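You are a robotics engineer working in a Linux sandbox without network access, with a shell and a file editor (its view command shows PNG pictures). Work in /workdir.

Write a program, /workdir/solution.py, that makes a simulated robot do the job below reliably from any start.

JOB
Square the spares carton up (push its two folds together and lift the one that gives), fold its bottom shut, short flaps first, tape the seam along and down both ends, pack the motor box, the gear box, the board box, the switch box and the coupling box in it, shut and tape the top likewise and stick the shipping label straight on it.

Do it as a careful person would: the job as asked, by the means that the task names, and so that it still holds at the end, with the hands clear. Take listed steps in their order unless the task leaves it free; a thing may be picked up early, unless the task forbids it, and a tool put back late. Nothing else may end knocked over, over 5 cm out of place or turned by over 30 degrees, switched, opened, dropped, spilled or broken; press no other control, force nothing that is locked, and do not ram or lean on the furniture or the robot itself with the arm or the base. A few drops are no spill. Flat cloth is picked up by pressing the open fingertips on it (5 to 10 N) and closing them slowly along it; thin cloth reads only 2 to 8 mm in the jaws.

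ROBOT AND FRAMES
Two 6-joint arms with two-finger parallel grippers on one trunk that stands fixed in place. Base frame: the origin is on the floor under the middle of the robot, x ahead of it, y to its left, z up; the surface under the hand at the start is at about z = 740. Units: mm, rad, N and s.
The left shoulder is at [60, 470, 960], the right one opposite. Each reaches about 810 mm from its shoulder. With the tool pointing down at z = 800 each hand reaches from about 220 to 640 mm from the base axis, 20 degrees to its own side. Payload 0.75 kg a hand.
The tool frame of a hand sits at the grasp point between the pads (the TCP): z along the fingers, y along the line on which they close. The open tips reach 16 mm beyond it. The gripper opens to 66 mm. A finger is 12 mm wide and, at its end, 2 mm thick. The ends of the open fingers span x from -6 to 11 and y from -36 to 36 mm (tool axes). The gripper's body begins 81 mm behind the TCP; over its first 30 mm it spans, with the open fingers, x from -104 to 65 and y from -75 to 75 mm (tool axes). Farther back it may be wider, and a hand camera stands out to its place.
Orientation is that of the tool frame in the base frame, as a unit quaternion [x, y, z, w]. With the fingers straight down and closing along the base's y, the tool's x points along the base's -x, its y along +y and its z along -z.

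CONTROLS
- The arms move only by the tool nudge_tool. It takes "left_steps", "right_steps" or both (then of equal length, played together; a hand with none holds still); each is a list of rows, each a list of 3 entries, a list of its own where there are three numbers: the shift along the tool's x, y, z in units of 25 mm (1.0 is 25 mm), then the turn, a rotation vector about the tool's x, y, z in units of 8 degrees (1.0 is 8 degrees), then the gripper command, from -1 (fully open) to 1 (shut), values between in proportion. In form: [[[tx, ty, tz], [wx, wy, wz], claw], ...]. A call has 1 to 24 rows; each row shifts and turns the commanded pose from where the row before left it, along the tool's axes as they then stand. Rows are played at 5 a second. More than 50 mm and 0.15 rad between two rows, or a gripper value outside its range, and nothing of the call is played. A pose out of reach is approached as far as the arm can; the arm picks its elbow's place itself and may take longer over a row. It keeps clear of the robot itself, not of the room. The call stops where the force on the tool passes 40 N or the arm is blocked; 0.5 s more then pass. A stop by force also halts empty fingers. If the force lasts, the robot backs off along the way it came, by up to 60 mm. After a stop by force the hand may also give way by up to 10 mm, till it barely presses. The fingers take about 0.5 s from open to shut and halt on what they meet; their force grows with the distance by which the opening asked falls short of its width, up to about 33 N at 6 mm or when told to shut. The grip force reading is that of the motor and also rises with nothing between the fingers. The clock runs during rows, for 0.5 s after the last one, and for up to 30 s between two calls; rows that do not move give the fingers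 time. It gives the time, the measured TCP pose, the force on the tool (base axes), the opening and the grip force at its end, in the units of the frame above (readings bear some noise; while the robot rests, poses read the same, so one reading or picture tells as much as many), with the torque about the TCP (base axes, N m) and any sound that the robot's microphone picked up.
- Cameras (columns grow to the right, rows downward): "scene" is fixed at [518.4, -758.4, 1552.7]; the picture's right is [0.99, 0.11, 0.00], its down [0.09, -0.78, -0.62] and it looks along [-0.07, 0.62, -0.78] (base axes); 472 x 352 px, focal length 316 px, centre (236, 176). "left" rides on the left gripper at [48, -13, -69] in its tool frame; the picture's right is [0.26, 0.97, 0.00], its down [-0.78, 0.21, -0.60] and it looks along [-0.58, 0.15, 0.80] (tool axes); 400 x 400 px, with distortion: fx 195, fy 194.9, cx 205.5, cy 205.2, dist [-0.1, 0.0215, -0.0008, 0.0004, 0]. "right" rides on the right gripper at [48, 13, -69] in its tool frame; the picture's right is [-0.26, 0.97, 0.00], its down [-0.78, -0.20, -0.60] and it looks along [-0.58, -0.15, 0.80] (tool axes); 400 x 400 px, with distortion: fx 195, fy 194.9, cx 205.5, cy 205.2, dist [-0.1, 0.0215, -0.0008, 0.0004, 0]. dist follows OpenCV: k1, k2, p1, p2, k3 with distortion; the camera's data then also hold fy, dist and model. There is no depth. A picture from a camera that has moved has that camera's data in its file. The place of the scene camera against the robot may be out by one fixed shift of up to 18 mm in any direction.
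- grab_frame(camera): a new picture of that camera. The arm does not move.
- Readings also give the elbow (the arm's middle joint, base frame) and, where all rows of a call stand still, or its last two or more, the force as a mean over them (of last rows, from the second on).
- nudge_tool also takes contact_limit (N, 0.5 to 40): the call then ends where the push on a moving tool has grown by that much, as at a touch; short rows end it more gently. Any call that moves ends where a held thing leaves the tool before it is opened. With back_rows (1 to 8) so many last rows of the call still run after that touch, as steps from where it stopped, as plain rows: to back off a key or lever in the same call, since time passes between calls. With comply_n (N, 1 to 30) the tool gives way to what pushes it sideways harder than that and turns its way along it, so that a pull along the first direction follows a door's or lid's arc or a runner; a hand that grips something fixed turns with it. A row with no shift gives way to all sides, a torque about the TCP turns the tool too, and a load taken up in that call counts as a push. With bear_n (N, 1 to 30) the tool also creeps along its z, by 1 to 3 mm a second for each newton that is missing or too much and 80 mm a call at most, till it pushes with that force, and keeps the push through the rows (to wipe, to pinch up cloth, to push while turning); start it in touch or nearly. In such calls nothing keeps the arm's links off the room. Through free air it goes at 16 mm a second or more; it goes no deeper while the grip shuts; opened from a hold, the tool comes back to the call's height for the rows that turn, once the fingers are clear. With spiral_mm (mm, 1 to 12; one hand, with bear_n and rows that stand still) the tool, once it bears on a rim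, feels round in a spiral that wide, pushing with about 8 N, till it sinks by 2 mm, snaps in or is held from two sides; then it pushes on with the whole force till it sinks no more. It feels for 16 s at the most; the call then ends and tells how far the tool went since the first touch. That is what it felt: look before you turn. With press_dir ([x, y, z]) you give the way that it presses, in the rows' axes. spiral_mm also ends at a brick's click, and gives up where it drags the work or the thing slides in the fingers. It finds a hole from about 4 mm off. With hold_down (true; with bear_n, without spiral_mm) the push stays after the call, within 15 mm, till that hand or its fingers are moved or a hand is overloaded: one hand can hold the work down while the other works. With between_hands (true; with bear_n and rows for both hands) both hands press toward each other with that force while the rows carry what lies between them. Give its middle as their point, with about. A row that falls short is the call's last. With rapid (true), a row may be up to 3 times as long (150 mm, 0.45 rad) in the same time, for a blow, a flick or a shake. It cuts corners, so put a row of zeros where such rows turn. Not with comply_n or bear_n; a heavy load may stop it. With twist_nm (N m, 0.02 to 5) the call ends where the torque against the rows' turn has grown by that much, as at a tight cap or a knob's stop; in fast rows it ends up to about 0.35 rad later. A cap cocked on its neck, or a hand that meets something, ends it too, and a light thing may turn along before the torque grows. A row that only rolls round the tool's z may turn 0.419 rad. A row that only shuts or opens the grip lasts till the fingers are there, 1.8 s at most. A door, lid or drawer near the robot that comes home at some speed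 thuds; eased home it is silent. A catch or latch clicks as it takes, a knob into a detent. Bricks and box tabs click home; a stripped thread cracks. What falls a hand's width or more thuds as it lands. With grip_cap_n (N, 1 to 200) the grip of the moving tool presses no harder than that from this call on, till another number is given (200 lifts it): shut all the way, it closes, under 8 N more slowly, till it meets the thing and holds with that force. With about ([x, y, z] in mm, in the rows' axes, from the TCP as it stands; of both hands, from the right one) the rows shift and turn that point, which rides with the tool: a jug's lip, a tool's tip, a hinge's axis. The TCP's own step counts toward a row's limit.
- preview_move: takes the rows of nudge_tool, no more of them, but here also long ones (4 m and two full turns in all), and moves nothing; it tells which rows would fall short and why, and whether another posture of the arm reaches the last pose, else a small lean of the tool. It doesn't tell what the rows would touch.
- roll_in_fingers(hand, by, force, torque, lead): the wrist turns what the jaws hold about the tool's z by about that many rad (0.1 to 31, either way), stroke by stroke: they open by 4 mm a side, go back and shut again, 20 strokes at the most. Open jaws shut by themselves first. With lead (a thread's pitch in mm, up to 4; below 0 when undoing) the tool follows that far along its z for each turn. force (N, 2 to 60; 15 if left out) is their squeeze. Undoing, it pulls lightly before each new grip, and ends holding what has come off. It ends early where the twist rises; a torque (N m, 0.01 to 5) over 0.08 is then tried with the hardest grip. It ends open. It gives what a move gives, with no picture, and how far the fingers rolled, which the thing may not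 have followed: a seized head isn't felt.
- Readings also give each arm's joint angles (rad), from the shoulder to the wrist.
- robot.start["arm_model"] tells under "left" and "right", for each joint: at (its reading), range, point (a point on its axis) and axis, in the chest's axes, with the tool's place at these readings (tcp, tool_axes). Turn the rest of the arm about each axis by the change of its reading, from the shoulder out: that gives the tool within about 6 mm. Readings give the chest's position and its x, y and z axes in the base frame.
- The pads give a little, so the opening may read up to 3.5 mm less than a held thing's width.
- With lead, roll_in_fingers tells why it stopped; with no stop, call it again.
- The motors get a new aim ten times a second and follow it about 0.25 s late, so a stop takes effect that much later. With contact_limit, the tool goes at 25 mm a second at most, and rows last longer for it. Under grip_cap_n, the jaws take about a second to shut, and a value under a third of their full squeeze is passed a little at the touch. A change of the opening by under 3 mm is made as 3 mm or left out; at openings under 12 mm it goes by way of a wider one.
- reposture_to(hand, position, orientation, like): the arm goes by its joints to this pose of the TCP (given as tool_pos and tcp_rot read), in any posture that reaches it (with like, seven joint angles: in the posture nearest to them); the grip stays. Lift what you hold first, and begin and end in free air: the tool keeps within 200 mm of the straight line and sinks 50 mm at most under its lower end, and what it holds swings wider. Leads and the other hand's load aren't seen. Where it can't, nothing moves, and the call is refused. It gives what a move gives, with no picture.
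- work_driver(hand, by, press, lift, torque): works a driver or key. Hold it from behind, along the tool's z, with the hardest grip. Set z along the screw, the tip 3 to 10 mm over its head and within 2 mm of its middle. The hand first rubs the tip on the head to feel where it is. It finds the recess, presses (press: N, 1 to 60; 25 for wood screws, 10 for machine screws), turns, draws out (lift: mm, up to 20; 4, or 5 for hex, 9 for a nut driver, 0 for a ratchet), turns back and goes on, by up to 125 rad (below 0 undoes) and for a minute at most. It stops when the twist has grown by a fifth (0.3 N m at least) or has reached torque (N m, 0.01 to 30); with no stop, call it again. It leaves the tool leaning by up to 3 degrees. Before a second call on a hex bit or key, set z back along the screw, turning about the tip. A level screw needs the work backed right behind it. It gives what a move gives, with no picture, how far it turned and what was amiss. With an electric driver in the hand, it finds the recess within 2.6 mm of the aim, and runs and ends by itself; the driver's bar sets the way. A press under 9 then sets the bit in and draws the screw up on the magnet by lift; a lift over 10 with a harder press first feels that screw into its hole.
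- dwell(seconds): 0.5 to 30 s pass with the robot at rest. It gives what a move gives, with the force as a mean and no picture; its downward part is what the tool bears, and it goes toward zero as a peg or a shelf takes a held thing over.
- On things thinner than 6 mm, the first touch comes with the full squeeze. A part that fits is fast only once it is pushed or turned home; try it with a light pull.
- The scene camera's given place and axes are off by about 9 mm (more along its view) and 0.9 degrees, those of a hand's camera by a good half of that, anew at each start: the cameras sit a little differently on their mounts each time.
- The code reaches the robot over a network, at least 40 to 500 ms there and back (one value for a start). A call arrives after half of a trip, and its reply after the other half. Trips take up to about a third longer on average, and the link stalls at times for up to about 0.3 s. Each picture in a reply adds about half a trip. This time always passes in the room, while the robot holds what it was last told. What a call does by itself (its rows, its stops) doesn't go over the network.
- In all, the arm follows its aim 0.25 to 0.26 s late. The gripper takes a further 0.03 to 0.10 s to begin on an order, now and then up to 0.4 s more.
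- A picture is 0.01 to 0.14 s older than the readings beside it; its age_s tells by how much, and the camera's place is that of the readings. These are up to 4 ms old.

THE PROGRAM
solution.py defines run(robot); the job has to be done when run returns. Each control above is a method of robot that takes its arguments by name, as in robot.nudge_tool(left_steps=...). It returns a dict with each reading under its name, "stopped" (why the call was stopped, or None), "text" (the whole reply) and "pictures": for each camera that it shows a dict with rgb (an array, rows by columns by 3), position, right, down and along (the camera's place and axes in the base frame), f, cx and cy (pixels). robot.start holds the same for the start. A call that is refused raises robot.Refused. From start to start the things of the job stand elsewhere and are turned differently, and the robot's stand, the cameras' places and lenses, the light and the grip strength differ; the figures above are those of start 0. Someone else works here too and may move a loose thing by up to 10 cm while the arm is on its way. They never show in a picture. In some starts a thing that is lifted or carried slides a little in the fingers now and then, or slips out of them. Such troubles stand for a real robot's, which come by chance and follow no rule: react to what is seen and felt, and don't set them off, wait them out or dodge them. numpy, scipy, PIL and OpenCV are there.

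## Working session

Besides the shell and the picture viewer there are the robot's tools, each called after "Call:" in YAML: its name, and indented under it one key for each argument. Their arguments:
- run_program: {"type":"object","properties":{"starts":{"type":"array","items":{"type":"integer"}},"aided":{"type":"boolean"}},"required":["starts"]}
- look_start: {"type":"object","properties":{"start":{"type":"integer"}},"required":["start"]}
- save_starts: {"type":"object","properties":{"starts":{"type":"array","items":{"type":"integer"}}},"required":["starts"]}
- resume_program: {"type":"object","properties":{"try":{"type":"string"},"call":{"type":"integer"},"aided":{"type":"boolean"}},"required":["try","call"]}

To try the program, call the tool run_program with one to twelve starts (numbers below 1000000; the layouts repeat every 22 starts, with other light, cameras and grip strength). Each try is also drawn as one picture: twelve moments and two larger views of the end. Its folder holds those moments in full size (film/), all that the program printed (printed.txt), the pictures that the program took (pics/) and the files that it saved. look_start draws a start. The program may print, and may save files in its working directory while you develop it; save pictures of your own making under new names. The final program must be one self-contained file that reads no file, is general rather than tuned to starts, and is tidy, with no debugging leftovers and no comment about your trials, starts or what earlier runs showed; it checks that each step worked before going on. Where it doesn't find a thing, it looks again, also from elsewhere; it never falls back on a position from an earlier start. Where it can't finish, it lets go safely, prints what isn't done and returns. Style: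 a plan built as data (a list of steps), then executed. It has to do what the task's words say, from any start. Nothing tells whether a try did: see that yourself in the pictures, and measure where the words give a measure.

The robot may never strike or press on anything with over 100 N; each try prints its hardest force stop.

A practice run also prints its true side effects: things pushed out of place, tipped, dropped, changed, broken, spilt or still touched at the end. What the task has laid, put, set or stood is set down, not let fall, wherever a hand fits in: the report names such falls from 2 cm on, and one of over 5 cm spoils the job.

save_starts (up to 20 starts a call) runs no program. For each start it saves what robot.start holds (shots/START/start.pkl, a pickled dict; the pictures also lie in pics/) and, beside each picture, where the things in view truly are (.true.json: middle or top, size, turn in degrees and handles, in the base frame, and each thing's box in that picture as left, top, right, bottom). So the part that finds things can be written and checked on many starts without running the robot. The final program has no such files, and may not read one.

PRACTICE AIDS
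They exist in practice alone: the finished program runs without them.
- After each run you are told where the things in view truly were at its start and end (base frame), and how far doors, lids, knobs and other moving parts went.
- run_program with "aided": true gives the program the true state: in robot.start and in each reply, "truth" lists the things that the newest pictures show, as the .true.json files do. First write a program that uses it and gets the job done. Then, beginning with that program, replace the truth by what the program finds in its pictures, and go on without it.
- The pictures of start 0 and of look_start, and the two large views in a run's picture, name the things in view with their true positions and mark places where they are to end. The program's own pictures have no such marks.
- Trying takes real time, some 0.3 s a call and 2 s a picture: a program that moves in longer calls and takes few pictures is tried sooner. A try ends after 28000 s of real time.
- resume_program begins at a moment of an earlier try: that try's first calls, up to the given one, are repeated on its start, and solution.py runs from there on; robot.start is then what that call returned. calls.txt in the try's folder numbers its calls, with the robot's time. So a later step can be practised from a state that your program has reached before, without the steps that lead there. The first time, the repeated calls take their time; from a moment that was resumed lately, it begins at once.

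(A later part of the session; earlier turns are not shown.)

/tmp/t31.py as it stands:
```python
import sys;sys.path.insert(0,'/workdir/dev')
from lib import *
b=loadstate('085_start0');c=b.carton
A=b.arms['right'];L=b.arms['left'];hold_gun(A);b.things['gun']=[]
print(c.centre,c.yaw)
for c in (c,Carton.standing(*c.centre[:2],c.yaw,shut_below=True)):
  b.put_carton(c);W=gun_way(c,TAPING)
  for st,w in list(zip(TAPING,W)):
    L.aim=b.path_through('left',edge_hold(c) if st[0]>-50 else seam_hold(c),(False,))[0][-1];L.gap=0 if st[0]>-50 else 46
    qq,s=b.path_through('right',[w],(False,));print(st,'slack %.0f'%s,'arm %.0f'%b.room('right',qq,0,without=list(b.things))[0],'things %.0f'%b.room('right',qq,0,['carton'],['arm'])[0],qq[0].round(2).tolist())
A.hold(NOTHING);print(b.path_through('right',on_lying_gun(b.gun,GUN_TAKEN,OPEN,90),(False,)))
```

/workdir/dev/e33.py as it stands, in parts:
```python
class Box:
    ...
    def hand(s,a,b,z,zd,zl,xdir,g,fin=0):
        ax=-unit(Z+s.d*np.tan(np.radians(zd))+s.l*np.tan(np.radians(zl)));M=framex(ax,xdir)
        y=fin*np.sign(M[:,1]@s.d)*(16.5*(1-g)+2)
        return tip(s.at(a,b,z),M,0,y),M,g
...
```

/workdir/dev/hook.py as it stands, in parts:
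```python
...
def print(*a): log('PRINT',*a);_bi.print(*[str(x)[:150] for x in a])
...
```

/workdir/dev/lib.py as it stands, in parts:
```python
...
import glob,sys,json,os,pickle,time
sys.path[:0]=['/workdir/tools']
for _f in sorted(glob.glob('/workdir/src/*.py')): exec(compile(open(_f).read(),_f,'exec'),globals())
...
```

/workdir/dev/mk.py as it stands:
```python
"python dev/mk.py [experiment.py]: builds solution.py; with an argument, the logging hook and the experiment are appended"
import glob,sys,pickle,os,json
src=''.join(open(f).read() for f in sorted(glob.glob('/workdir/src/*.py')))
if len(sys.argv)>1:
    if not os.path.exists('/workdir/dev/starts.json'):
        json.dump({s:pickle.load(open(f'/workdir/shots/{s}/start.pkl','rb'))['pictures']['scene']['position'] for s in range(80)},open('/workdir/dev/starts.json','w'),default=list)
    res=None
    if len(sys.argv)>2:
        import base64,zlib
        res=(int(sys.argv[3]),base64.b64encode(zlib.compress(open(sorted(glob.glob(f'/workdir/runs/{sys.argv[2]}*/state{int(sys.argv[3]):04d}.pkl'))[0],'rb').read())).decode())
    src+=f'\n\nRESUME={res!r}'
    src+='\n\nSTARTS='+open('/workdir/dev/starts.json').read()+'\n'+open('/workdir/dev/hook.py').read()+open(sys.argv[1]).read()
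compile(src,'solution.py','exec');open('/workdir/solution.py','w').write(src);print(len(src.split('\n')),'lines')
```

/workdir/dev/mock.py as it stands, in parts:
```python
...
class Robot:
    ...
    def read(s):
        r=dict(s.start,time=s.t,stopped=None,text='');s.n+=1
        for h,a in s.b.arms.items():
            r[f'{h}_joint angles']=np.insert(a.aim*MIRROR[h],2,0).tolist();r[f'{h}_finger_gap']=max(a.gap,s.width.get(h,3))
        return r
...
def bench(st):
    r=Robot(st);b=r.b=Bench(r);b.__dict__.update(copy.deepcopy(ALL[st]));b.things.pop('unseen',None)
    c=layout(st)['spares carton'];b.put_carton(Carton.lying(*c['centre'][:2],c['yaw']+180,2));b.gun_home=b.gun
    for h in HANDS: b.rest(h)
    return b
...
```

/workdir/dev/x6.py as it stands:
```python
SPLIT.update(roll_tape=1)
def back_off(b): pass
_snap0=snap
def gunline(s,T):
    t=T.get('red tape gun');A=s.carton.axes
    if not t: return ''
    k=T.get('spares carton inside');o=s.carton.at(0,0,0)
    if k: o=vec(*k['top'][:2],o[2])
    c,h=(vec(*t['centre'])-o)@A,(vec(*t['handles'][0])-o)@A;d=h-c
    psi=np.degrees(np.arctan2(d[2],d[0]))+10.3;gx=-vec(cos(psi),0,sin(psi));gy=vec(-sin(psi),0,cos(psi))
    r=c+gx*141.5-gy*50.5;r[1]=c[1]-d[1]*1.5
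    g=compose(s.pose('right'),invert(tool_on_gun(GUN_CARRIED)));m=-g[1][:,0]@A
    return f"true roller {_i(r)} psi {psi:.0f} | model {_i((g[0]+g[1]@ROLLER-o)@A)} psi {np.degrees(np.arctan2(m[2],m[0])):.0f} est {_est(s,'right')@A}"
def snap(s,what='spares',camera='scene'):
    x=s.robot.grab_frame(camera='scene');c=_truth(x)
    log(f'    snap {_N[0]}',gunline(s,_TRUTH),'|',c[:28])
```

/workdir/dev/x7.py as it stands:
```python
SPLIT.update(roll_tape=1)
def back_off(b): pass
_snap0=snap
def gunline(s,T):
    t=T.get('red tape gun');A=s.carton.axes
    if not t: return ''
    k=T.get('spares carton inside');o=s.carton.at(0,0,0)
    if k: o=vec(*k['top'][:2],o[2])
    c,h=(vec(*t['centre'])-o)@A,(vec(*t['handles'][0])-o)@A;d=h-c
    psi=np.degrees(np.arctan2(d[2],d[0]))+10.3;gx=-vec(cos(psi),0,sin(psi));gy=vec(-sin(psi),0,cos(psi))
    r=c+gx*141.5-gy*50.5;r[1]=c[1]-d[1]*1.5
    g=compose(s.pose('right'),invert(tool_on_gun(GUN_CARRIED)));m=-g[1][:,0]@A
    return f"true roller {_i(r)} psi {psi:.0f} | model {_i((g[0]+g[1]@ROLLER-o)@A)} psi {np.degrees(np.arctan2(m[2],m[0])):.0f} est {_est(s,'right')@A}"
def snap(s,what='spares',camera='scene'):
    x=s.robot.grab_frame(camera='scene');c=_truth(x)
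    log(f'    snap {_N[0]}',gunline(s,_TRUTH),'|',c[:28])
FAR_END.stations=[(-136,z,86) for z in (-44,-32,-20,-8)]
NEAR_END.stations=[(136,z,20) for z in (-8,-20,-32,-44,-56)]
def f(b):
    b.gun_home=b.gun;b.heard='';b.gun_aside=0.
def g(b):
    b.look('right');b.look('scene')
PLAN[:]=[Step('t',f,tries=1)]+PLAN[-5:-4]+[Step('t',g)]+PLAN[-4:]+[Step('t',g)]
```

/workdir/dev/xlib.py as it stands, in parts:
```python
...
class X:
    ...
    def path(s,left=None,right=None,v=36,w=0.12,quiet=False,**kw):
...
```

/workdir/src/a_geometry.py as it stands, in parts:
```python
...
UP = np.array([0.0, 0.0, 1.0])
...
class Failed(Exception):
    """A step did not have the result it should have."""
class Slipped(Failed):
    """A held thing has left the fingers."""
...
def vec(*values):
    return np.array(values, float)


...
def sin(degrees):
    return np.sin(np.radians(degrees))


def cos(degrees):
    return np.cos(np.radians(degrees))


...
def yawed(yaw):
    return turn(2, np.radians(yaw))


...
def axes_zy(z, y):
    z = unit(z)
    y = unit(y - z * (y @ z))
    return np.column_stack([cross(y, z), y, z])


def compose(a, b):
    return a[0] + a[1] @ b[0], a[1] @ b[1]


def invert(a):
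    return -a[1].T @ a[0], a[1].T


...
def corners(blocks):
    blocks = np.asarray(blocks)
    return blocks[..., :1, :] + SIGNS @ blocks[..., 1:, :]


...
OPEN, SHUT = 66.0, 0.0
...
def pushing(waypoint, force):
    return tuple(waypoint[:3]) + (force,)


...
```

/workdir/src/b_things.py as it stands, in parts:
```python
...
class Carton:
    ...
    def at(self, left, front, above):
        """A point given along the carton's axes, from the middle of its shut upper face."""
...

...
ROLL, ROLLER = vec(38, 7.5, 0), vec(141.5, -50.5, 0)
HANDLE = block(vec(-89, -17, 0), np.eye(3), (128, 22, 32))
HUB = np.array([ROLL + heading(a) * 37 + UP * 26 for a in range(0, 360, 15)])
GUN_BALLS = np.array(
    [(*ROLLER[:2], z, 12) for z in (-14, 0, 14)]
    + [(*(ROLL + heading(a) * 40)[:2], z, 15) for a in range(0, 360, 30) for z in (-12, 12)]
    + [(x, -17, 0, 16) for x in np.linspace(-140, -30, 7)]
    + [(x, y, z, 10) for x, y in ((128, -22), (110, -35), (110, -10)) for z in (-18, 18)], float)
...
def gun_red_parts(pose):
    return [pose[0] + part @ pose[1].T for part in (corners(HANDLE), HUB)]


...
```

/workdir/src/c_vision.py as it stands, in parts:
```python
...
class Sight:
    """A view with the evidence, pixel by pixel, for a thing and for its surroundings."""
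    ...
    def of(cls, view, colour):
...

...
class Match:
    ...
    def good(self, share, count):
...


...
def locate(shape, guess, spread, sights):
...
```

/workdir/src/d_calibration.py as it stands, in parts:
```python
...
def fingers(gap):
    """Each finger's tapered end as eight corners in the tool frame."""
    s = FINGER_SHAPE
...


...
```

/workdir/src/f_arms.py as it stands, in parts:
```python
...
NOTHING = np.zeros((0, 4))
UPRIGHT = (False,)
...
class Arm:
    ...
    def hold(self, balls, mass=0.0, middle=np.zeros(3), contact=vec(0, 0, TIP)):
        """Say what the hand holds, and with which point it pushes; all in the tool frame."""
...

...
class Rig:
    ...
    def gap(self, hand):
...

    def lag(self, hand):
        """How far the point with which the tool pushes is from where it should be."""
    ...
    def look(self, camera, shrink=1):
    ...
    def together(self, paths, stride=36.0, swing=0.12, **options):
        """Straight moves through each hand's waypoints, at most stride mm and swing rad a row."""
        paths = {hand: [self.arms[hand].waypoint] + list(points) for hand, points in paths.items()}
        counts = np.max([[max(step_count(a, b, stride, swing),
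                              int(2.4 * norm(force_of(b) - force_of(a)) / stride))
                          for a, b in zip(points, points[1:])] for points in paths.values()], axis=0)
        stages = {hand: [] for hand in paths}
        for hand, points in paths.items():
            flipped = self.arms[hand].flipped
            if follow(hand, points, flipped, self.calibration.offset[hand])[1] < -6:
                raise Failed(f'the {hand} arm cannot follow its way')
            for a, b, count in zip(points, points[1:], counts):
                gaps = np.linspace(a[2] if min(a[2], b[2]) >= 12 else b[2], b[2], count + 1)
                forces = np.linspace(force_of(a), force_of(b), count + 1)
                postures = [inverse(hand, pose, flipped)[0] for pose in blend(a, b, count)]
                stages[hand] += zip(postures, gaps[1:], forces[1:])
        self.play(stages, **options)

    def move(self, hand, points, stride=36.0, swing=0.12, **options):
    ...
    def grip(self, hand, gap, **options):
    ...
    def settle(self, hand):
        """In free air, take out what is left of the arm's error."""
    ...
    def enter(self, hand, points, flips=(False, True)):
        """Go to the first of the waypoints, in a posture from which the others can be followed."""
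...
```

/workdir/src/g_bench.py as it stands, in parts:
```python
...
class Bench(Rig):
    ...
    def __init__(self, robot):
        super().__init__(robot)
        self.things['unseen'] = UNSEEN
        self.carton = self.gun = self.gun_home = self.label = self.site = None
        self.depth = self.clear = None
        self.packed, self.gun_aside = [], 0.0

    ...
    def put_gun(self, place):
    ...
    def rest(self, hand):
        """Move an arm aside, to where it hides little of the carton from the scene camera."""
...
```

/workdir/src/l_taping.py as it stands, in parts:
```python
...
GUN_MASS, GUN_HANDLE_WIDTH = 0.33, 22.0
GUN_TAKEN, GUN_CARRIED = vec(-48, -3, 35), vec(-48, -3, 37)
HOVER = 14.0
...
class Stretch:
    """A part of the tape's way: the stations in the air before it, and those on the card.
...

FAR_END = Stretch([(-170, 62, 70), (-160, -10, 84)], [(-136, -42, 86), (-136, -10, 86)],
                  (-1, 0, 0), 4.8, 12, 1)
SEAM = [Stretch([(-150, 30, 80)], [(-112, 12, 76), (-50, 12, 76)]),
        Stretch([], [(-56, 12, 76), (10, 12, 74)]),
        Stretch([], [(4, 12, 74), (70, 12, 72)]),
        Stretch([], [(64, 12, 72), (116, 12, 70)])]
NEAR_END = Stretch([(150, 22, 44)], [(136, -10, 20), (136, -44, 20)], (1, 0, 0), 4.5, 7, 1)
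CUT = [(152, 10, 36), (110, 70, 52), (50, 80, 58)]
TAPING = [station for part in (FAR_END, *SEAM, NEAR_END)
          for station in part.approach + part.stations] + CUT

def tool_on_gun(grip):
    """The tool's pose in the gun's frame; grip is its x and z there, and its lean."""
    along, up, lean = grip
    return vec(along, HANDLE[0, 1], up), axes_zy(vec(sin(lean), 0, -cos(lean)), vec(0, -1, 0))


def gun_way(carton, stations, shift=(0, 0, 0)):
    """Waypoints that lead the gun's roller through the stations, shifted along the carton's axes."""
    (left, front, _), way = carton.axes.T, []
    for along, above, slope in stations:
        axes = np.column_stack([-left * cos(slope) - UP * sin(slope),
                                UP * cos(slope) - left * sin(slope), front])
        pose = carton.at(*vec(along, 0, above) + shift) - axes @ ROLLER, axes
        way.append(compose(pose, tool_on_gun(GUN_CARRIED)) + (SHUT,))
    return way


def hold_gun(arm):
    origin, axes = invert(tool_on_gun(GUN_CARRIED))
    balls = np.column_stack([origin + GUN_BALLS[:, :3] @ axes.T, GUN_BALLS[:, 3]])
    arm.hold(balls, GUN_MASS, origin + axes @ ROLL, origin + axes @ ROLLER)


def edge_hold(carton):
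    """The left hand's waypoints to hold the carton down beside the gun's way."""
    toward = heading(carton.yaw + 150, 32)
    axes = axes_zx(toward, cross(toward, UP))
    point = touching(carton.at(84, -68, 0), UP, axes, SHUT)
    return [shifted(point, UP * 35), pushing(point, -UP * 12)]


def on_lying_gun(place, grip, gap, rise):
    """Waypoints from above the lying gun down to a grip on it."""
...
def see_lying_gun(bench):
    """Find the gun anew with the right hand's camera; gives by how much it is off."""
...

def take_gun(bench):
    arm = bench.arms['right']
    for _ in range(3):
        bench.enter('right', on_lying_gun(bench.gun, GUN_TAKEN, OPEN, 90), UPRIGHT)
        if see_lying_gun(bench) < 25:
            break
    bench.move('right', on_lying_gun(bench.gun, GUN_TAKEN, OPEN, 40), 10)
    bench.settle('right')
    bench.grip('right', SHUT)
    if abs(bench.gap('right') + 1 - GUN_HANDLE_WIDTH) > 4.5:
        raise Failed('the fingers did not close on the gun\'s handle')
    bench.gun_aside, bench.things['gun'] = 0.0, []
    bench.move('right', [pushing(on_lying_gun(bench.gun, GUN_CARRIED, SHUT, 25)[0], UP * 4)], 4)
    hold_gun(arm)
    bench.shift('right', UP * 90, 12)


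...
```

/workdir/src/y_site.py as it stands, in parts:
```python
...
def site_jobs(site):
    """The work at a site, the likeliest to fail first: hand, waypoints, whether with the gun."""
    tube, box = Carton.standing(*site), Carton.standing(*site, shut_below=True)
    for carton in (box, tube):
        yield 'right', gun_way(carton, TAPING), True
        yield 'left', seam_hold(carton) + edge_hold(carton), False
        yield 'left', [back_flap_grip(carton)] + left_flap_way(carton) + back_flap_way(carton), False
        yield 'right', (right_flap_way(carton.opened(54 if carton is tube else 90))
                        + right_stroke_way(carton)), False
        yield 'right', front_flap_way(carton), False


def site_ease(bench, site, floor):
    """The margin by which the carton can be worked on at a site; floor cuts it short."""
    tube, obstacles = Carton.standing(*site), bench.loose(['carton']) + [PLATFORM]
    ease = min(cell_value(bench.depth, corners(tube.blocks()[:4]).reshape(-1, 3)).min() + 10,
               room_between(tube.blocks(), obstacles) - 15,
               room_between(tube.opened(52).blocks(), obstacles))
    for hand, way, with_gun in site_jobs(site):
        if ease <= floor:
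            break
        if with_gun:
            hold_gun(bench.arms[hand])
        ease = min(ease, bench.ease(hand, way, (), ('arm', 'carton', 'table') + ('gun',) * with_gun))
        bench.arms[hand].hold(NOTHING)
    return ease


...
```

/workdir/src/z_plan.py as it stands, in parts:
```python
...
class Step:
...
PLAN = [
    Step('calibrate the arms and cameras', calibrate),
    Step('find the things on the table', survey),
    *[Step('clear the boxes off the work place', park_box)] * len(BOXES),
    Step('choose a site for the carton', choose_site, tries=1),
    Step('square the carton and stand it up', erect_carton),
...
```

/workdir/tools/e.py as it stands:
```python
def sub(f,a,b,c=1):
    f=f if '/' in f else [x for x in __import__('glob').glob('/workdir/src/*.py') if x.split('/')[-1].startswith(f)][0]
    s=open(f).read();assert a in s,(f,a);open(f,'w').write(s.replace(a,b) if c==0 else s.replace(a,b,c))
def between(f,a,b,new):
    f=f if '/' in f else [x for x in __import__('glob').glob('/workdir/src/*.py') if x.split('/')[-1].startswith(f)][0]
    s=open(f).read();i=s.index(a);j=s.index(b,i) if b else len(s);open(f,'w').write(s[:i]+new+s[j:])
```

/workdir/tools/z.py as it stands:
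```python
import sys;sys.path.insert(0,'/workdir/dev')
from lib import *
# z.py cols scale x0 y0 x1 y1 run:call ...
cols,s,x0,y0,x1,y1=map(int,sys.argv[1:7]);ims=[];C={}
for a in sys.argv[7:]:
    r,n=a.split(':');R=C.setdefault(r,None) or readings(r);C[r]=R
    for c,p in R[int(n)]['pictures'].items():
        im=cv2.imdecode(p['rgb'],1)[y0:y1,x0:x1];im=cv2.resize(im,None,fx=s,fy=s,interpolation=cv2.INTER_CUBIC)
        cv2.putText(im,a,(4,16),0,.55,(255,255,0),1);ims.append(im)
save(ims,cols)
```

```bash
cd /workdir && cat > /tmp/ed.py <<'E'
import sys;sys.path.insert(0,'/workdir/tools')
from e import *
sub('b_','''HUB = np.array(''','''ROUNDED_HANDLE = np.array([HANDLE[0] + vec(64, 4 + 7 * cos(a), 9 + 7 * sin(a)) * signs
                           for a in (0, 45, 90) for signs in itertools.product((-1, 1), repeat=3)])
HUB = np.array(''')
sub('b_','for part in (corners(HANDLE), HUB)]','for part in (ROUNDED_HANDLE, HUB)]')
sub('g_','self.gun_home = self.label','self.gun_home = self.gun_grip = self.label')
sub('y_','gun_way(carton, TAPING)','gun_way(carton, GUN_CARRIED, TAPING)')
sub('y_','hold_gun(bench.arms[hand])','hold_gun(bench.arms[hand], GUN_CARRIED)')
s=open('/workdir/src/l_taping.py').read()
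s=s.replace('GUN_TAKEN, GUN_CARRIED = vec(-48, -3, 35), vec(-48, -3, 37)','GUN_TAKEN, GUN_CARRIED = vec(-48, 0, -3, 35, 0), vec(-51, 0, -3.5, 51.5, 0)')
a=s.index('def tool_on_gun');b=s.index('def edge_hold')
s=s[:a]+'''def tool_on_gun(grip):
    """The tool's pose in the gun's frame; grip is its place on the handle, its lean and its skew."""
    lean, skew = grip[3:]
    axes = yawed(skew) @ axes_zy(vec(sin(lean), 0, -cos(lean)), vec(0, -1, 0))
    return grip[:3] + vec(0, HANDLE[0, 1], 0), axes


def gun_way(carton, grip, stations, shift=(0, 0, 0)):
    """Waypoints that lead the gun's roller through the stations, shifted along the carton's axes."""
    (left, front, _), way = carton.axes.T, []
    for along, above, slope in stations:
        axes = np.column_stack([-left * cos(slope) - UP * sin(slope),
                                UP * cos(slope) - left * sin(slope), front])
        pose = carton.at(*vec(along, 0, above) + shift) - axes @ ROLLER, axes
        way.append(compose(pose, tool_on_gun(grip)) + (SHUT,))
    return way


def hold_gun(arm, grip):
    origin, axes = invert(tool_on_gun(grip))
    balls = np.column_stack([origin + GUN_BALLS[:, :3] @ axes.T, GUN_BALLS[:, 3]])
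    arm.hold(balls, GUN_MASS, origin + axes @ ROLL, origin + axes @ ROLLER)


'''+s[b:]
a=s.index('def take_gun')
s=s[:a]+'''def see_held_gun(bench):
    """Find how the gun sits in the fingers."""
    if abs(bench.gap('right') + 1 - GUN_HANDLE_WIDTH) > 5:
        raise Slipped('the tape gun is gone from the fingers')
    view, tool = bench.look('right'), bench.pose('right')
    view.hidden = view.border
    for spread in vec(4, 2, 3, 4, 2), vec(15, 3, 6, 10, 3):
        match = locate(lambda grip: gun_red_parts(compose(tool, invert(tool_on_gun(grip)))),
                       bench.gun_grip, spread, [Sight.of(view, 'red')])
        if match.good(0.45, 90):
            bench.gun_grip = match.values
            break
    hold_gun(bench.arms['right'], bench.gun_grip)


def take_gun(bench):
    """Grip the handle from the side; the gun then droops till its handle rests against the hand."""
    for _ in range(3):
        bench.enter('right', on_lying_gun(bench.gun, GUN_TAKEN, OPEN, 90), UPRIGHT)
        if see_lying_gun(bench) < 25:
            break
    bench.move('right', on_lying_gun(bench.gun, GUN_TAKEN, OPEN, 40), 10)
    bench.settle('right')
    bench.grip('right', SHUT)
    if abs(bench.gap('right') + 1 - GUN_HANDLE_WIDTH) > 4.5:
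        raise Failed('the fingers did not close on the gun\\'s handle')
    bench.gun_grip, bench.gun_aside, bench.things['gun'] = GUN_CARRIED, 0.0, []
    bench.move('right', [pushing(on_lying_gun(bench.gun, GUN_TAKEN, SHUT, 40)[0], UP * 3)], 5)
    hold_gun(bench.arms['right'], GUN_CARRIED)
    bench.move('right', on_lying_gun(bench.gun, GUN_CARRIED, SHUT, 110)[:1], 10, 0.06)
    see_held_gun(bench)


def roll_tape(bench, stretch):
    """Press the roller on and roll it along; where no tape is heard, try beside that line."""
    carton, normal, before = bench.carton, vec(*stretch.normal), bench.heard.count('rip')

    def lead(stations, aside, height, stride, force=0.0):
        shift = vec(0, bench.gun_aside + aside, 0) + normal * height
        bench.move('right', [pushing(point, carton.axes @ normal * -force) for point
                             in gun_way(carton, bench.gun_grip, stations, shift)], stride, 0.06)

    height, first, last = 0.0, stretch.stations[:1], stretch.stations[-1:]
    lead(stretch.approach, 0, 0, 14)
    for aside in (0, 9, -9, 18, -18):
        see_held_gun(bench)
        lead(first, aside, height + HOVER, 14)
        bench.settle('right')
        for _ in range(4):
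            lead(first, aside, height, 4, stretch.force)
            error = bench.lag('right') @ carton.axes @ normal
            if abs(error) < stretch.leeway:
                break
            height += error
            if abs(height) > 28:
                raise Failed('the roller does not meet the carton where it should')
        lead(stretch.stations[1:], aside, height, 6, stretch.force)
        lead(last, aside, height + HOVER, 6)
        if bench.heard.count('rip') - before >= stretch.rips:
            bench.gun_aside += aside
            return
    raise Failed('the tape does not stick')


def tape_far_end(bench):
    bench.enter('right', gun_way(bench.carton, bench.gun_grip, TAPING), UPRIGHT)
    roll_tape(bench, FAR_END)


def tape_seam(bench):
    """Once the tape holds the flaps, the left hand moves out of the gun's way."""
    roll_tape(bench, SEAM[0])
    bench.shift('left', UP * 25, 8)
    way = edge_hold(bench.carton)
    bench.move('left', way[:1], 20, 0.1)
    bench.move('left', way[1:], 8)
    for stretch in SEAM[1:]:
        roll_tape(bench, stretch)


def tape_near_end(bench):
    roll_tape(bench, NEAR_END)
    bench.move('right', gun_way(bench.carton, bench.gun_grip, CUT), 12, 0.06)
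    bench.shift('left', UP * 40, 10)


def return_gun(bench):
    """The gun lands on its nose and settles flat as the hand comes down."""
    arm = bench.arms['right']
    bench.rest('left')
    see_held_gun(bench)
    landing = vec(*bench.gun_grip[:3], GUN_TAKEN[3], bench.gun_grip[4])
    above, down = on_lying_gun(bench.gun_home, landing, SHUT, 70)
    bench.enter('right', on_lying_gun(bench.gun_home, bench.gun_grip, SHUT, 100)[:1] + [above, down],
                UPRIGHT)
    bench.move('right', [above], 10, 0.06)
    bench.settle('right')
    bench.move('right', [pushing(down, -UP * 4)], 5)
    arm.hold(NOTHING)
    bench.move('right', [down], 4)
    bench.grip('right', 50)
    bench.put_gun(bench.gun_home)
    bench.move('right', on_lying_gun(bench.gun, GUN_TAKEN, OPEN, 90)[:1], 15)
    see_lying_gun(bench)
'''
s=s.replace('''FAR_END = Stretch([(-170, 62, 70), (-160, -10, 84)], [(-136, -42, 86), (-136, -10, 86)],
                  (-1, 0, 0), 4.8, 12, 1)''','''FAR_END = Stretch([(-170, 62, 70), (-160, -10, 84)], [(-136, -42, 86), (-136, -10, 86)],
                  (-1, 0, 0), 6.0, 12, 1)''')
open('/workdir/src/l_taping.py','w').write(s)
sub('f_','''        paths = {hand: [self.arms[hand].waypoint] + list(points) for hand, points in paths.items()}
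''','''        if not all(map(len, paths.values())):
            return
        paths = {hand: [self.arms[hand].waypoint] + list(points) for hand, points in paths.items()}
''')
E
python /tmp/ed.py; sed -i 's/tool_on_gun(GUN_CARRIED)/tool_on_gun(s.gun_grip)/; s/ est {_est(s,.right.)@A}"/ est {_est(s,"right")@A} grip {s.gun_grip}"/' dev/x6.py; sed -i "s/_est(s,\"right\")/_est(s,'right')/" dev/x6.py; sed -i 's/gun_way(c,TAPING)/gun_way(c,GUN_CARRIED,TAPING)/;s/hold_gun(A)/hold_gun(A,GUN_CARRIED)/' /tmp/t31.py; python /tmp/t31.py | awk 'NR%2==0'; cat dev/x6.py - > dev/x7.py <<'E'
FAR_END.stations=[(-136,z,86) for z in (-44,-32,-20,-8)]
NEAR_END.stations=[(136,z,20) for z in (-8,-20,-32,-44,-56)]
def f(b):
    b.gun_home=b.gun;b.heard='';b.gun_aside=0.
def g(b):
    b.look('right');b.look('scene')
PLAN[:]=[Step('t',f,tries=1)]+PLAN[-5:]+[Step('t',g)]
E
python dev/mk.py dev/x7.py 085 249
```

```text
(-170, 62, 70) slack 74 arm 182 things 114 [0.36, 0.08, 1.24, -0.12, 1.09, -0.36]
(-136, -42, 86) slack 119 arm 171 things 94 [0.2, 0.11, 1.5, 0.25, 0.89, -0.53]
(-150, 30, 80) slack 81 arm 190 things 104 [0.26, 0.1, 1.28, 0.1, 1.07, -0.43]
(-50, 12, 76) slack 112 arm 96 things 117 [0.59, 0.01, 1.47, -0.21, 0.99, -0.05]
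(10, 12, 74) slack 110 arm 79 things 117 [0.78, 0.03, 1.45, -0.38, 1.04, 0.16]
(70, 12, 72) slack 97 arm 41 things 116 [0.97, 0.09, 1.38, -0.51, 1.14, 0.34]
(116, 12, 70) slack 80 arm 39 things 115 [1.1, 0.18, 1.27, -0.6, 1.23, 0.44]
(136, -10, 20) slack 19 arm 24 things 101 [1.5, 0.9, 0.77, -1.28, 1.72, 0.37]
(152, 10, 36) slack 18 arm 24 things 106 [1.45, 0.72, 0.76, -1.1, 1.67, 0.38]
(50, 80, 58) slack 52 arm 80 things 115 [1.11, 0.21, 1.08, -0.73, 1.42, 0.25]
(-160, -10, 84) slack 124 arm 196 things 81 [0.18, 0.15, 1.63, 0.29, 0.72, -0.62]
(-136, -10, 86) slack 124 arm 183 things 81 [0.2, 0.14, 1.65, 0.3, 0.72, -0.59]
(-112, 12, 76) slack 116 arm 134 things 103 [0.42, 0.04, 1.71, -0.11, 0.68, -0.22]
(-56, 12, 76) slack 120 arm 99 things 103 [0.57, 0.02, 1.74, -0.26, 0.7, 0.01]
(4, 12, 74) slack 134 arm 84 things 103 [0.77, 0.04, 1.73, -0.46, 0.77, 0.29]
(64, 12, 72) slack 149 arm 43 things 103 [0.96, 0.1, 1.66, -0.6, 0.88, 0.5]
(150, 22, 44) slack 57 arm 22 things 108 [1.4, 0.6, 1.12, -1.0, 1.46, 0.64]
(136, -44, 20) slack 28 arm 23 things 14 [1.5, 1.05, 0.88, -1.25, 1.64, 0.62]
(110, 70, 52) slack 75 arm 47 things 113 [1.28, 0.36, 1.25, -0.9, 1.36, 0.55]
(array([[-0.6,  0.3,  2. ,  0.9,  0.6,  1.6],
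       [-0.6,  0.5,  2. ,  1.1,  0.5,  1.4],
2480 lines
```

Call:
resume_program:
  try: "085_start0"
  call: 249
  aided: true

```text
start 0: the program ran to its end; ended at 622 s after 111 calls; force stops 0; side effects: none; picture: runs/093_start0/film.png
truly, at the start (base frame, mm): spares carton middle [420.0, -255.0, 742.0], turned -71.0 degrees; motor box middle [376.0, -40.0, 763.0], turned -94.0 degrees; spares carton inside top [378.0, -269.0, 828.0], turned -71.0 degrees; gear box middle [441.0, 102.0, 756.0], turned 21.0 degrees; board box middle [501.0, -26.0, 751.0], turned -78.0 degrees; switch box middle [379.0, 196.0, 753.0], turned 48.0 degrees; coupling box middle [593.0, -156.0, 755.0], turned 106.0 degrees; shipping label middle [557.0, 163.0, 815.0], turned -75.0 degrees; spares carton left bottom flap middle [323.0, -251.0, 749.0], turned to 0.0 degrees (shut 90.0, open 0.0); spares carton left wall middle [408.0, -221.0, 749.0], turned to 2.0 degrees (shut 90.0, open 0.0); spares carton front bottom flap middle [331.0, -286.0, 742.0], turned to 0.0 degrees (shut 90.0, open 0.0); spares carton left top flap middle [493.0, -192.0, 749.0], turned to 0.0 degrees (shut 90.0, open 0.0); spares carton front top flap middle [508.0, -223.0, 742.0], turned to 0.0 degrees (shut 90.0, open 0.0); spares carton back bottom flap middle [388.0, -446.0, 752.0], turned to 0.0 degrees (shut 90.0, open 0.0); spares carton back wall middle [476.0, -415.0, 752.0], turned to 178.0 degrees (shut 90.0, open 0.0); label feeder middle [582.0, 169.0, 777.0], turned -75.0 degrees
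truly, at the end (base frame, mm): spares carton middle [385.0, -250.0, 876.0], turned -55.0 degrees; motor box middle [370.0, -794.0, 763.0], turned 134.0 degrees; spares carton inside top [456.0, -200.0, 921.0], turned -55.0 degrees; board box middle [369.0, -915.0, 751.0], turned -145.0 degrees; switch box middle [642.0, -774.0, 753.0], turned -28.0 degrees; coupling box middle [492.0, -776.0, 755.0], turned 145.0 degrees; shipping label middle [557.0, 163.0, 815.0], turned -75.0 degrees; red tape gun middle [524.0, -642.0, 769.0], turned 14.0 degrees; spares carton right wall middle [528.0, -303.0, 876.0], turned to 87.7 degrees (shut 90.0, open 0.0); spares carton right top flap middle [528.0, -303.0, 787.0], turned to 0.0 degrees (shut 90.0, open 0.0); spares carton right bottom flap middle [505.0, -267.0, 923.0], turned to 89.9 degrees (shut 90.0, open 0.0); spares carton front top flap middle [386.0, -250.0, 783.0], turned to 1.0 degrees (shut 90.0, open 0.0)
truly, parts that move: spares carton left bottom flap turns from 90 (shut) to 0 (open) degrees: 0 at the start, 0 to 90 on the way, 89.9 at the end; spares carton left wall turns from 90 (shut) to 0 (open) degrees: 2 at the start, 2 to 87.8 on the way, 87.7 at the end; spares carton front bottom flap turns from 90 (shut) to 0 (open) degrees: 0 at the start, 0 to 90.3 on the way, 90.1 at the end; spares carton left top flap turns from 90 (shut) to 0 (open) degrees: 0 at the start, 0 to 0 on the way, 0 at the end; spares carton front top flap turns from 90 (shut) to 0 (open) degrees: 0 at the start, 0 to 1.8 on the way, 1 at the end; spares carton back bottom flap turns from 90 (shut) to 0 (open) degrees: 0 at the start, 0 to 90.3 on the way, 90.2 at the end; spares carton back wall turns from 90 (shut) to 0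 (open) degrees: 178 at the start, 92.3 to 178 on the way, 92.3 at the end; spares carton right bottom flap turns from 90 (shut) to 0 (open) degrees: 90 at the start, 89.9 to 90 on the way, 89.9 at the end
done
```

```bash
cd /workdir && dev/p 093 190 | grep -v "^#.*lead" | sed 's/true roller//; s/ y-55.0 t90//' | cut -c1-150 | head -100
```

```text
/workdir/runs/093_start0
START 0
resumed; lags [array([ 0.6,  1.5, -2.1]), array([-1.4,  1.3,  1.5])]
== t () call 249 t468
   cpu 0 site [ 452.6 -194.1  119.6]
MARK 249
== take the tape gun () call 249 t468
#252 t476 take_gun:2134 | r lag(-1,0,-1) r0 g66.1 F(0,0,0) est(4,-1,-1) rd9
#253 t477 settle:1170 take_gun:2135 | r lag(0,-2,-1) r0 g66.1 F(0,0,0) est(3,-1,1) rd1
#254 t479 grip:1163 take_gun:2136 | r lag(1,-1,-1) r0 g21.8 F(0,0,0) est(0,0,2) rd4
#255 t481 take_gun:2140 | r lag(1,1,0) r0 g21.8 F(0,0,3) est(2,-1,3) rd15
#256 t483 take_gun:2142 | r lag(2,-1,3) r0 g21.8 F(0,0,0) est(0,0,0) rd14
   cpu 0 site [ 452.6 -194.1  119.6]
MARK 257
== tape the bottom () call 257 t483
    snap 261  (-171,-1,68) psi 69 | model (-176,-6,67) psi 69 est [-0.1  0.2 -3.2] grip [-52.6  -2.7  -4.8  50.7  -0.2] |  [384, -250, 876]
    snap 263  (-163,0,-6) psi 84 | model (-168,-3,-7) psi 83 est [ 0.5 -0.3 -2. ] grip [-52.6  -2.7  -4.8  50.7  -0.2] |  [384, -250, 876]
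    snap 266  (-158,2,-44) psi 85 | model (-157,-4,-41) psi 86 est [ 0.3 -0.3 -1.9] grip [-47.4   0.2  -8.9  52.2  -0.2] |  [384, -250, 876]
#267 t500 settle:1170 roll_tape:2160 | r lag(-1,-1,-3) r1 g21.8 F(0,0,0) est(0,0,-1) rd4
   >> heard: rip t 501.8
    snap 269  (-139,4,-53) psi 85 | model (-127,-3,-47) psi 88 est [ 4.2 -0.5 -1. ] grip [-47.4   0.2  -8.9  52.2  -0.2] |  [384, -250, 876]
    snap 271  (-140,6,-53) psi 82 | model (-119,-2,-47) psi 88 est [ 4.7 -1.3 -1.3] grip [-47.4   0.2  -8.9  52.2  -0.2] |  [384, -250, 876]
    snap 273  (-139,8,-44) psi 82 | model (-118,1,-39) psi 88 est [ 5.  -0.5 -0.4] grip [-47.4   0.2  -8.9  52.2  -0.2] |  [384, -250, 876]
   >> heard: rip t 507.3
    snap 275  (-139,7,-30) psi 82 | model (-119,-1,-24) psi 88 est [ 4.9 -1.  -1.1] grip [-47.4   0.2  -8.9  52.2  -0.2] |  [384, -250, 876]
    snap 277  (-140,9,-21) psi 81 | model (-118,-1,-15) psi 88 est [ 5.1  0.1 -0.7] grip [-47.4   0.2  -8.9  52.2  -0.2] |  [384, -250, 877]
   >> heard: rip t 510.9
    snap 279  (-144,4,-16) psi 85 | model (-140,-3,-10) psi 86 est [ 0.3  0.2 -0.8] grip [-47.4   0.2  -8.9  52.2  -0.2] |  [384, -250, 876]
   cpu 0 site [ 452.6 -194.1  119.6]
MARK 279
== tape the bottom () call 279 t511
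    snap 281  (-156,2,20) psi 80 | model (-153,-4,25) psi 80 est [0.3 1.2 0.3] grip [-47.4   0.2  -8.9  52.2  -0.2] |  [384, -250, 876]
    snap 284  (-116,0,18) psi 76 | model (-114,-5,22) psi 76 est [-0.1  0.6  0.6] grip [-49.4   0.4  -9.1  51.9  -0.8] |  [384, -250, 876]
#285 t517 settle:1170 roll_tape:2160 | r lag(1,-4,-2) r1 g21.6 F(0,0,0) est(-1,0,1) rd12
   >> heard: rip t 518.7
    snap 287  (-120,4,11) psi 76 | model (-121,-1,14) psi 76 est [ 0.2 -0.8 -7.2] grip [-49.4   0.4  -9.1  51.9  -0.8] |  [384, -250, 876]
   >> heard: rip t 522.3
    snap 289  (-62,5,11) psi 75 | model (-62,-1,14) psi 75 est [ 0.7 -0.2 -7.6] grip [-49.4   0.4  -9.1  51.9  -0.8] |  [384, -250, 876]
    snap 291  (-59,3,26) psi 75 | model (-57,-2,29) psi 76 est [-0.2 -0.3 -3. ] grip [-49.4   0.4  -9.1  51.9  -0.8] |  [384, -250, 876]
#292 t526 tape_seam:2185 | l lag(0,0,-4) r0 g45.9 F(0,0,0) est(-1,2,1) rd6
#293 t530 tape_seam:2187 | l lag(1,2,-2) r0 g0.0 F(0,0,0) est(0,0,-1) rd8
#294 t532 tape_seam:2188 | l lag(0,3,-1) r1 g0.0 F(0,0,-12) est(2,-4,-15) rd22
    snap 297  (-65,0,27) psi 75 | model (-64,-5,31) psi 76 est [ 0.1  0.3 -3. ] grip [-49.3   0.5  -9.1  51.9  -0.6] |  [384, -250, 876]
#298 t535 settle:1170 roll_tape:2160 | r lag(-2,0,-4) r1 g21.6 F(0,0,0) est(-1,0,-2) rd15
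    snap 300  (-62,2,11) psi 76 | model (-61,-2,15) psi 76 est [ -0.1  -1.  -10.3] grip [-49.3   0.5  -9.1  51.9  -0.6] |  [385, -250, 876]
   >> heard: rip, rip t 540.6
    snap 302  (-3,1,11) psi 73 | model (-2,-4,14) psi 73 est [ 1.   0.1 -8. ] grip [-49.3   0.5  -9.1  51.9  -0.6] |  [385, -250, 876]
   >> heard: rip t 542.5
    snap 304  (5,3,18) psi 74 | model (6,-1,22) psi 74 est [ 0.1  0.1 -1.2] grip [-49.3   0.5  -9.1  51.9  -0.6] |  [385, -250, 876]
    snap 307  (-1,0,19) psi 74 | model (-1,-3,22) psi 74 est [0.3 0.8 0.6] grip [-49.5   0.3  -9.1  51.8  -0.7] |  [385, -250, 876]
#308 t546 settle:1170 roll_tape:2160 | r lag(0,-2,-1) r0 g21.6 F(0,0,0) est(-1,0,0) rd13
   >> heard: rip t 548.1
    snap 310  (-1,3,11) psi 74 | model (-2,0,14) psi 74 est [ 0.1 -0.2 -8.2] grip [-49.5   0.3  -9.1  51.8  -0.7] |  [385, -250, 876]
   >> heard: rip, rip t 552.0
    snap 312  (59,3,11) psi 71 | model (59,-3,15) psi 71 est [ 0.9  0.6 -7.3] grip [-49.5   0.3  -9.1  51.8  -0.7] |  [385, -250, 876]
   >> heard: rip t 553.9
    snap 314  (67,4,20) psi 72 | model (66,0,23) psi 72 est [-0.1  0.7 -0.6] grip [-49.5   0.3  -9.1  51.8  -0.7] |  [385, -250, 876]
    snap 317  (58,4,20) psi 72 | model (58,-2,24) psi 72 est [0.3 1.  0.6] grip [-49.2   0.4  -9.1  51.8  -0.6] |  [385, -250, 876]
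#318 t558 settle:1170 roll_tape:2160 | r lag(0,-2,0) r0 g21.6 F(0,0,0) est(-1,0,0) rd11
   >> heard: rip t 559.4
    snap 320  (60,5,11) psi 72 | model (59,0,15) psi 72 est [ 0.1 -0.8 -7.1] grip [-49.2   0.4  -9.1  51.8  -0.6] |  [385, -250, 876]
   >> heard: rip, rip t 562.6
    snap 322  (106,0,11) psi 69 | model (107,-3,16) psi 70 est [ 0.7  0.1 -7.1] grip [-49.2   0.4  -9.1  51.8  -0.6] |  [385, -250, 876]
    snap 324  (114,1,24) psi 70 | model (114,-2,28) psi 70 est [-0.1 -0.  -1.1] grip [-49.2   0.4  -9.1  51.8  -0.6] |  [385, -250, 876]
   cpu 1 site [ 452.6 -194.1  119.6]
MARK 324
== tape the bottom () call 324 t564
    snap 326  (146,5,20) psi 44 | model (148,1,23) psi 44 est [-1.3  0.4 -1.4] grip [-49.2   0.4  -9.1  51.8  -0.6] |  [385, -250, 876]
    snap 329  (152,4,-8) psi 21 | model (148,0,-4) psi 20 est [-0.4 -0.6 -1.2] grip [-55.2  -1.2  -4.9  50.4  -1.4] |  [385, -250, 877]
#330 t573 settle:1170 roll_tape:2160 | r lag(1,-2,-4) r1 g21.6 F(0,0,0) est(0,0,-1) rd23
   >> heard: rip t 574.5
    snap 332  (133,3,-17) psi 22 | model (124,-1,-6) psi 19 est [-3.5 -0.7 -1.5] grip [-55.2  -1.2  -4.9  50.4  -1.4] |  [385, -250, 876]
    snap 334  (132,5,-19) psi 24 | model (120,0,-4) psi 19 est [-4.8 -1.2 -2.1] grip [-55.2  -1.2  -4.9  50.4  -1.4] |  [385, -250, 876]
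   >> heard: rip t 578.1
    snap 336  (132,5,-32) psi 24 | model (119,0,-17) psi 19 est [-4.7 -0.7 -1.7] grip [-55.2  -1.2  -4.9  50.4  -1.4] |  [385, -250, 876]
   >> heard: rip t 579.8
    snap 338  (132,5,-44) psi 24 | model (120,0,-28) psi 19 est [-5.  -0.7 -2.2] grip [-55.2  -1.2  -4.9  50.4  -1.4] |  [385, -250, 876]
    snap 340  (132,5,-56) psi 24 | model (120,0,-40) psi 19 est [-5.  -0.6 -2.1] grip [-55.2  -1.2  -4.9  50.4  -1.4] |  [385, -250, 876]
    snap 342  (132,5,-68) psi 24 | model (120,0,-52) psi 19 est [-4.9 -0.8 -2.2] grip [-55.2  -1.2  -4.9  50.4  -1.4] |  [385, -250, 876]
    snap 344  (149,5,-71) psi 25 | model (136,-1,-55) psi 20 est [-0.8 -0.4 -1.5] grip [-55.2  -1.2  -4.9  50.4  -1.4] |  [385, -250, 876]
   >> heard: snap t 591.4
#345 t591 tape_near_end:2195 | r lag(1,-3,-3) r1 g22.1 F(0,0,0) est(0,0,-1) rd19
#346 t593 tape_near_end:2195 | r lag(2,-3,-3) r1 g22.1 F(0,0,0) est(-1,0,-1) rd17
#347 t595 tape_near_end:2196 | l lag(3,3,0) r0 g0.0 F(0,0,0) est(1,-2,-1) rd5
   cpu 0 site [ 452.6 -194.1  119.6]
MARK 347
== put the tape gun back () call 347 t595
#352 t610 return_gun:2208 | r lag(2,1,3) r1 g21.6 F(0,0,0) est(-2,0,-3) rd11
#353 t612 settle:1170 return_gun:2209 | r lag(2,1,0) r1 g21.6 F(0,0,0) est(-2,0,-1) rd9
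#354 t615 return_gun:2210 | r lag(-1,-2,4) r0 g21.6 F(0,0,-4) est(4,0,-7) rd29
#355 t616 return_gun:2212 | r lag(1,-3,4) r1 g21.6 F(0,0,0) est(5,-1,-6) rd22
#356 t619 grip:1163 return_gun:2213 | r lag(1,-2,4) r1 g49.8 F(0,0,0) est(7,-2,-7) rd3
#357 t621 return_gun:2215 | r lag(1,-1,-1) r1 g65.8 F(0,0,0) est(-1,0,0) rd6
   cpu 0 site [ 452.6 -194.1  119.6]
MARK 358
== t () call 358 t621
   cpu 0 site [ 452.6 -194.1  119.6]
MARK 360
PRINT done
```

```bash
cd /workdir && python tools/z.py 3 4 165 90 305 245 093:281 093:297 093:360; python - <<'E'
import cv2
im=cv2.imread('/workdir/runs/093_start0/film.png');print(im.shape)
E
```

```text
(1000, 1280, 3)
```

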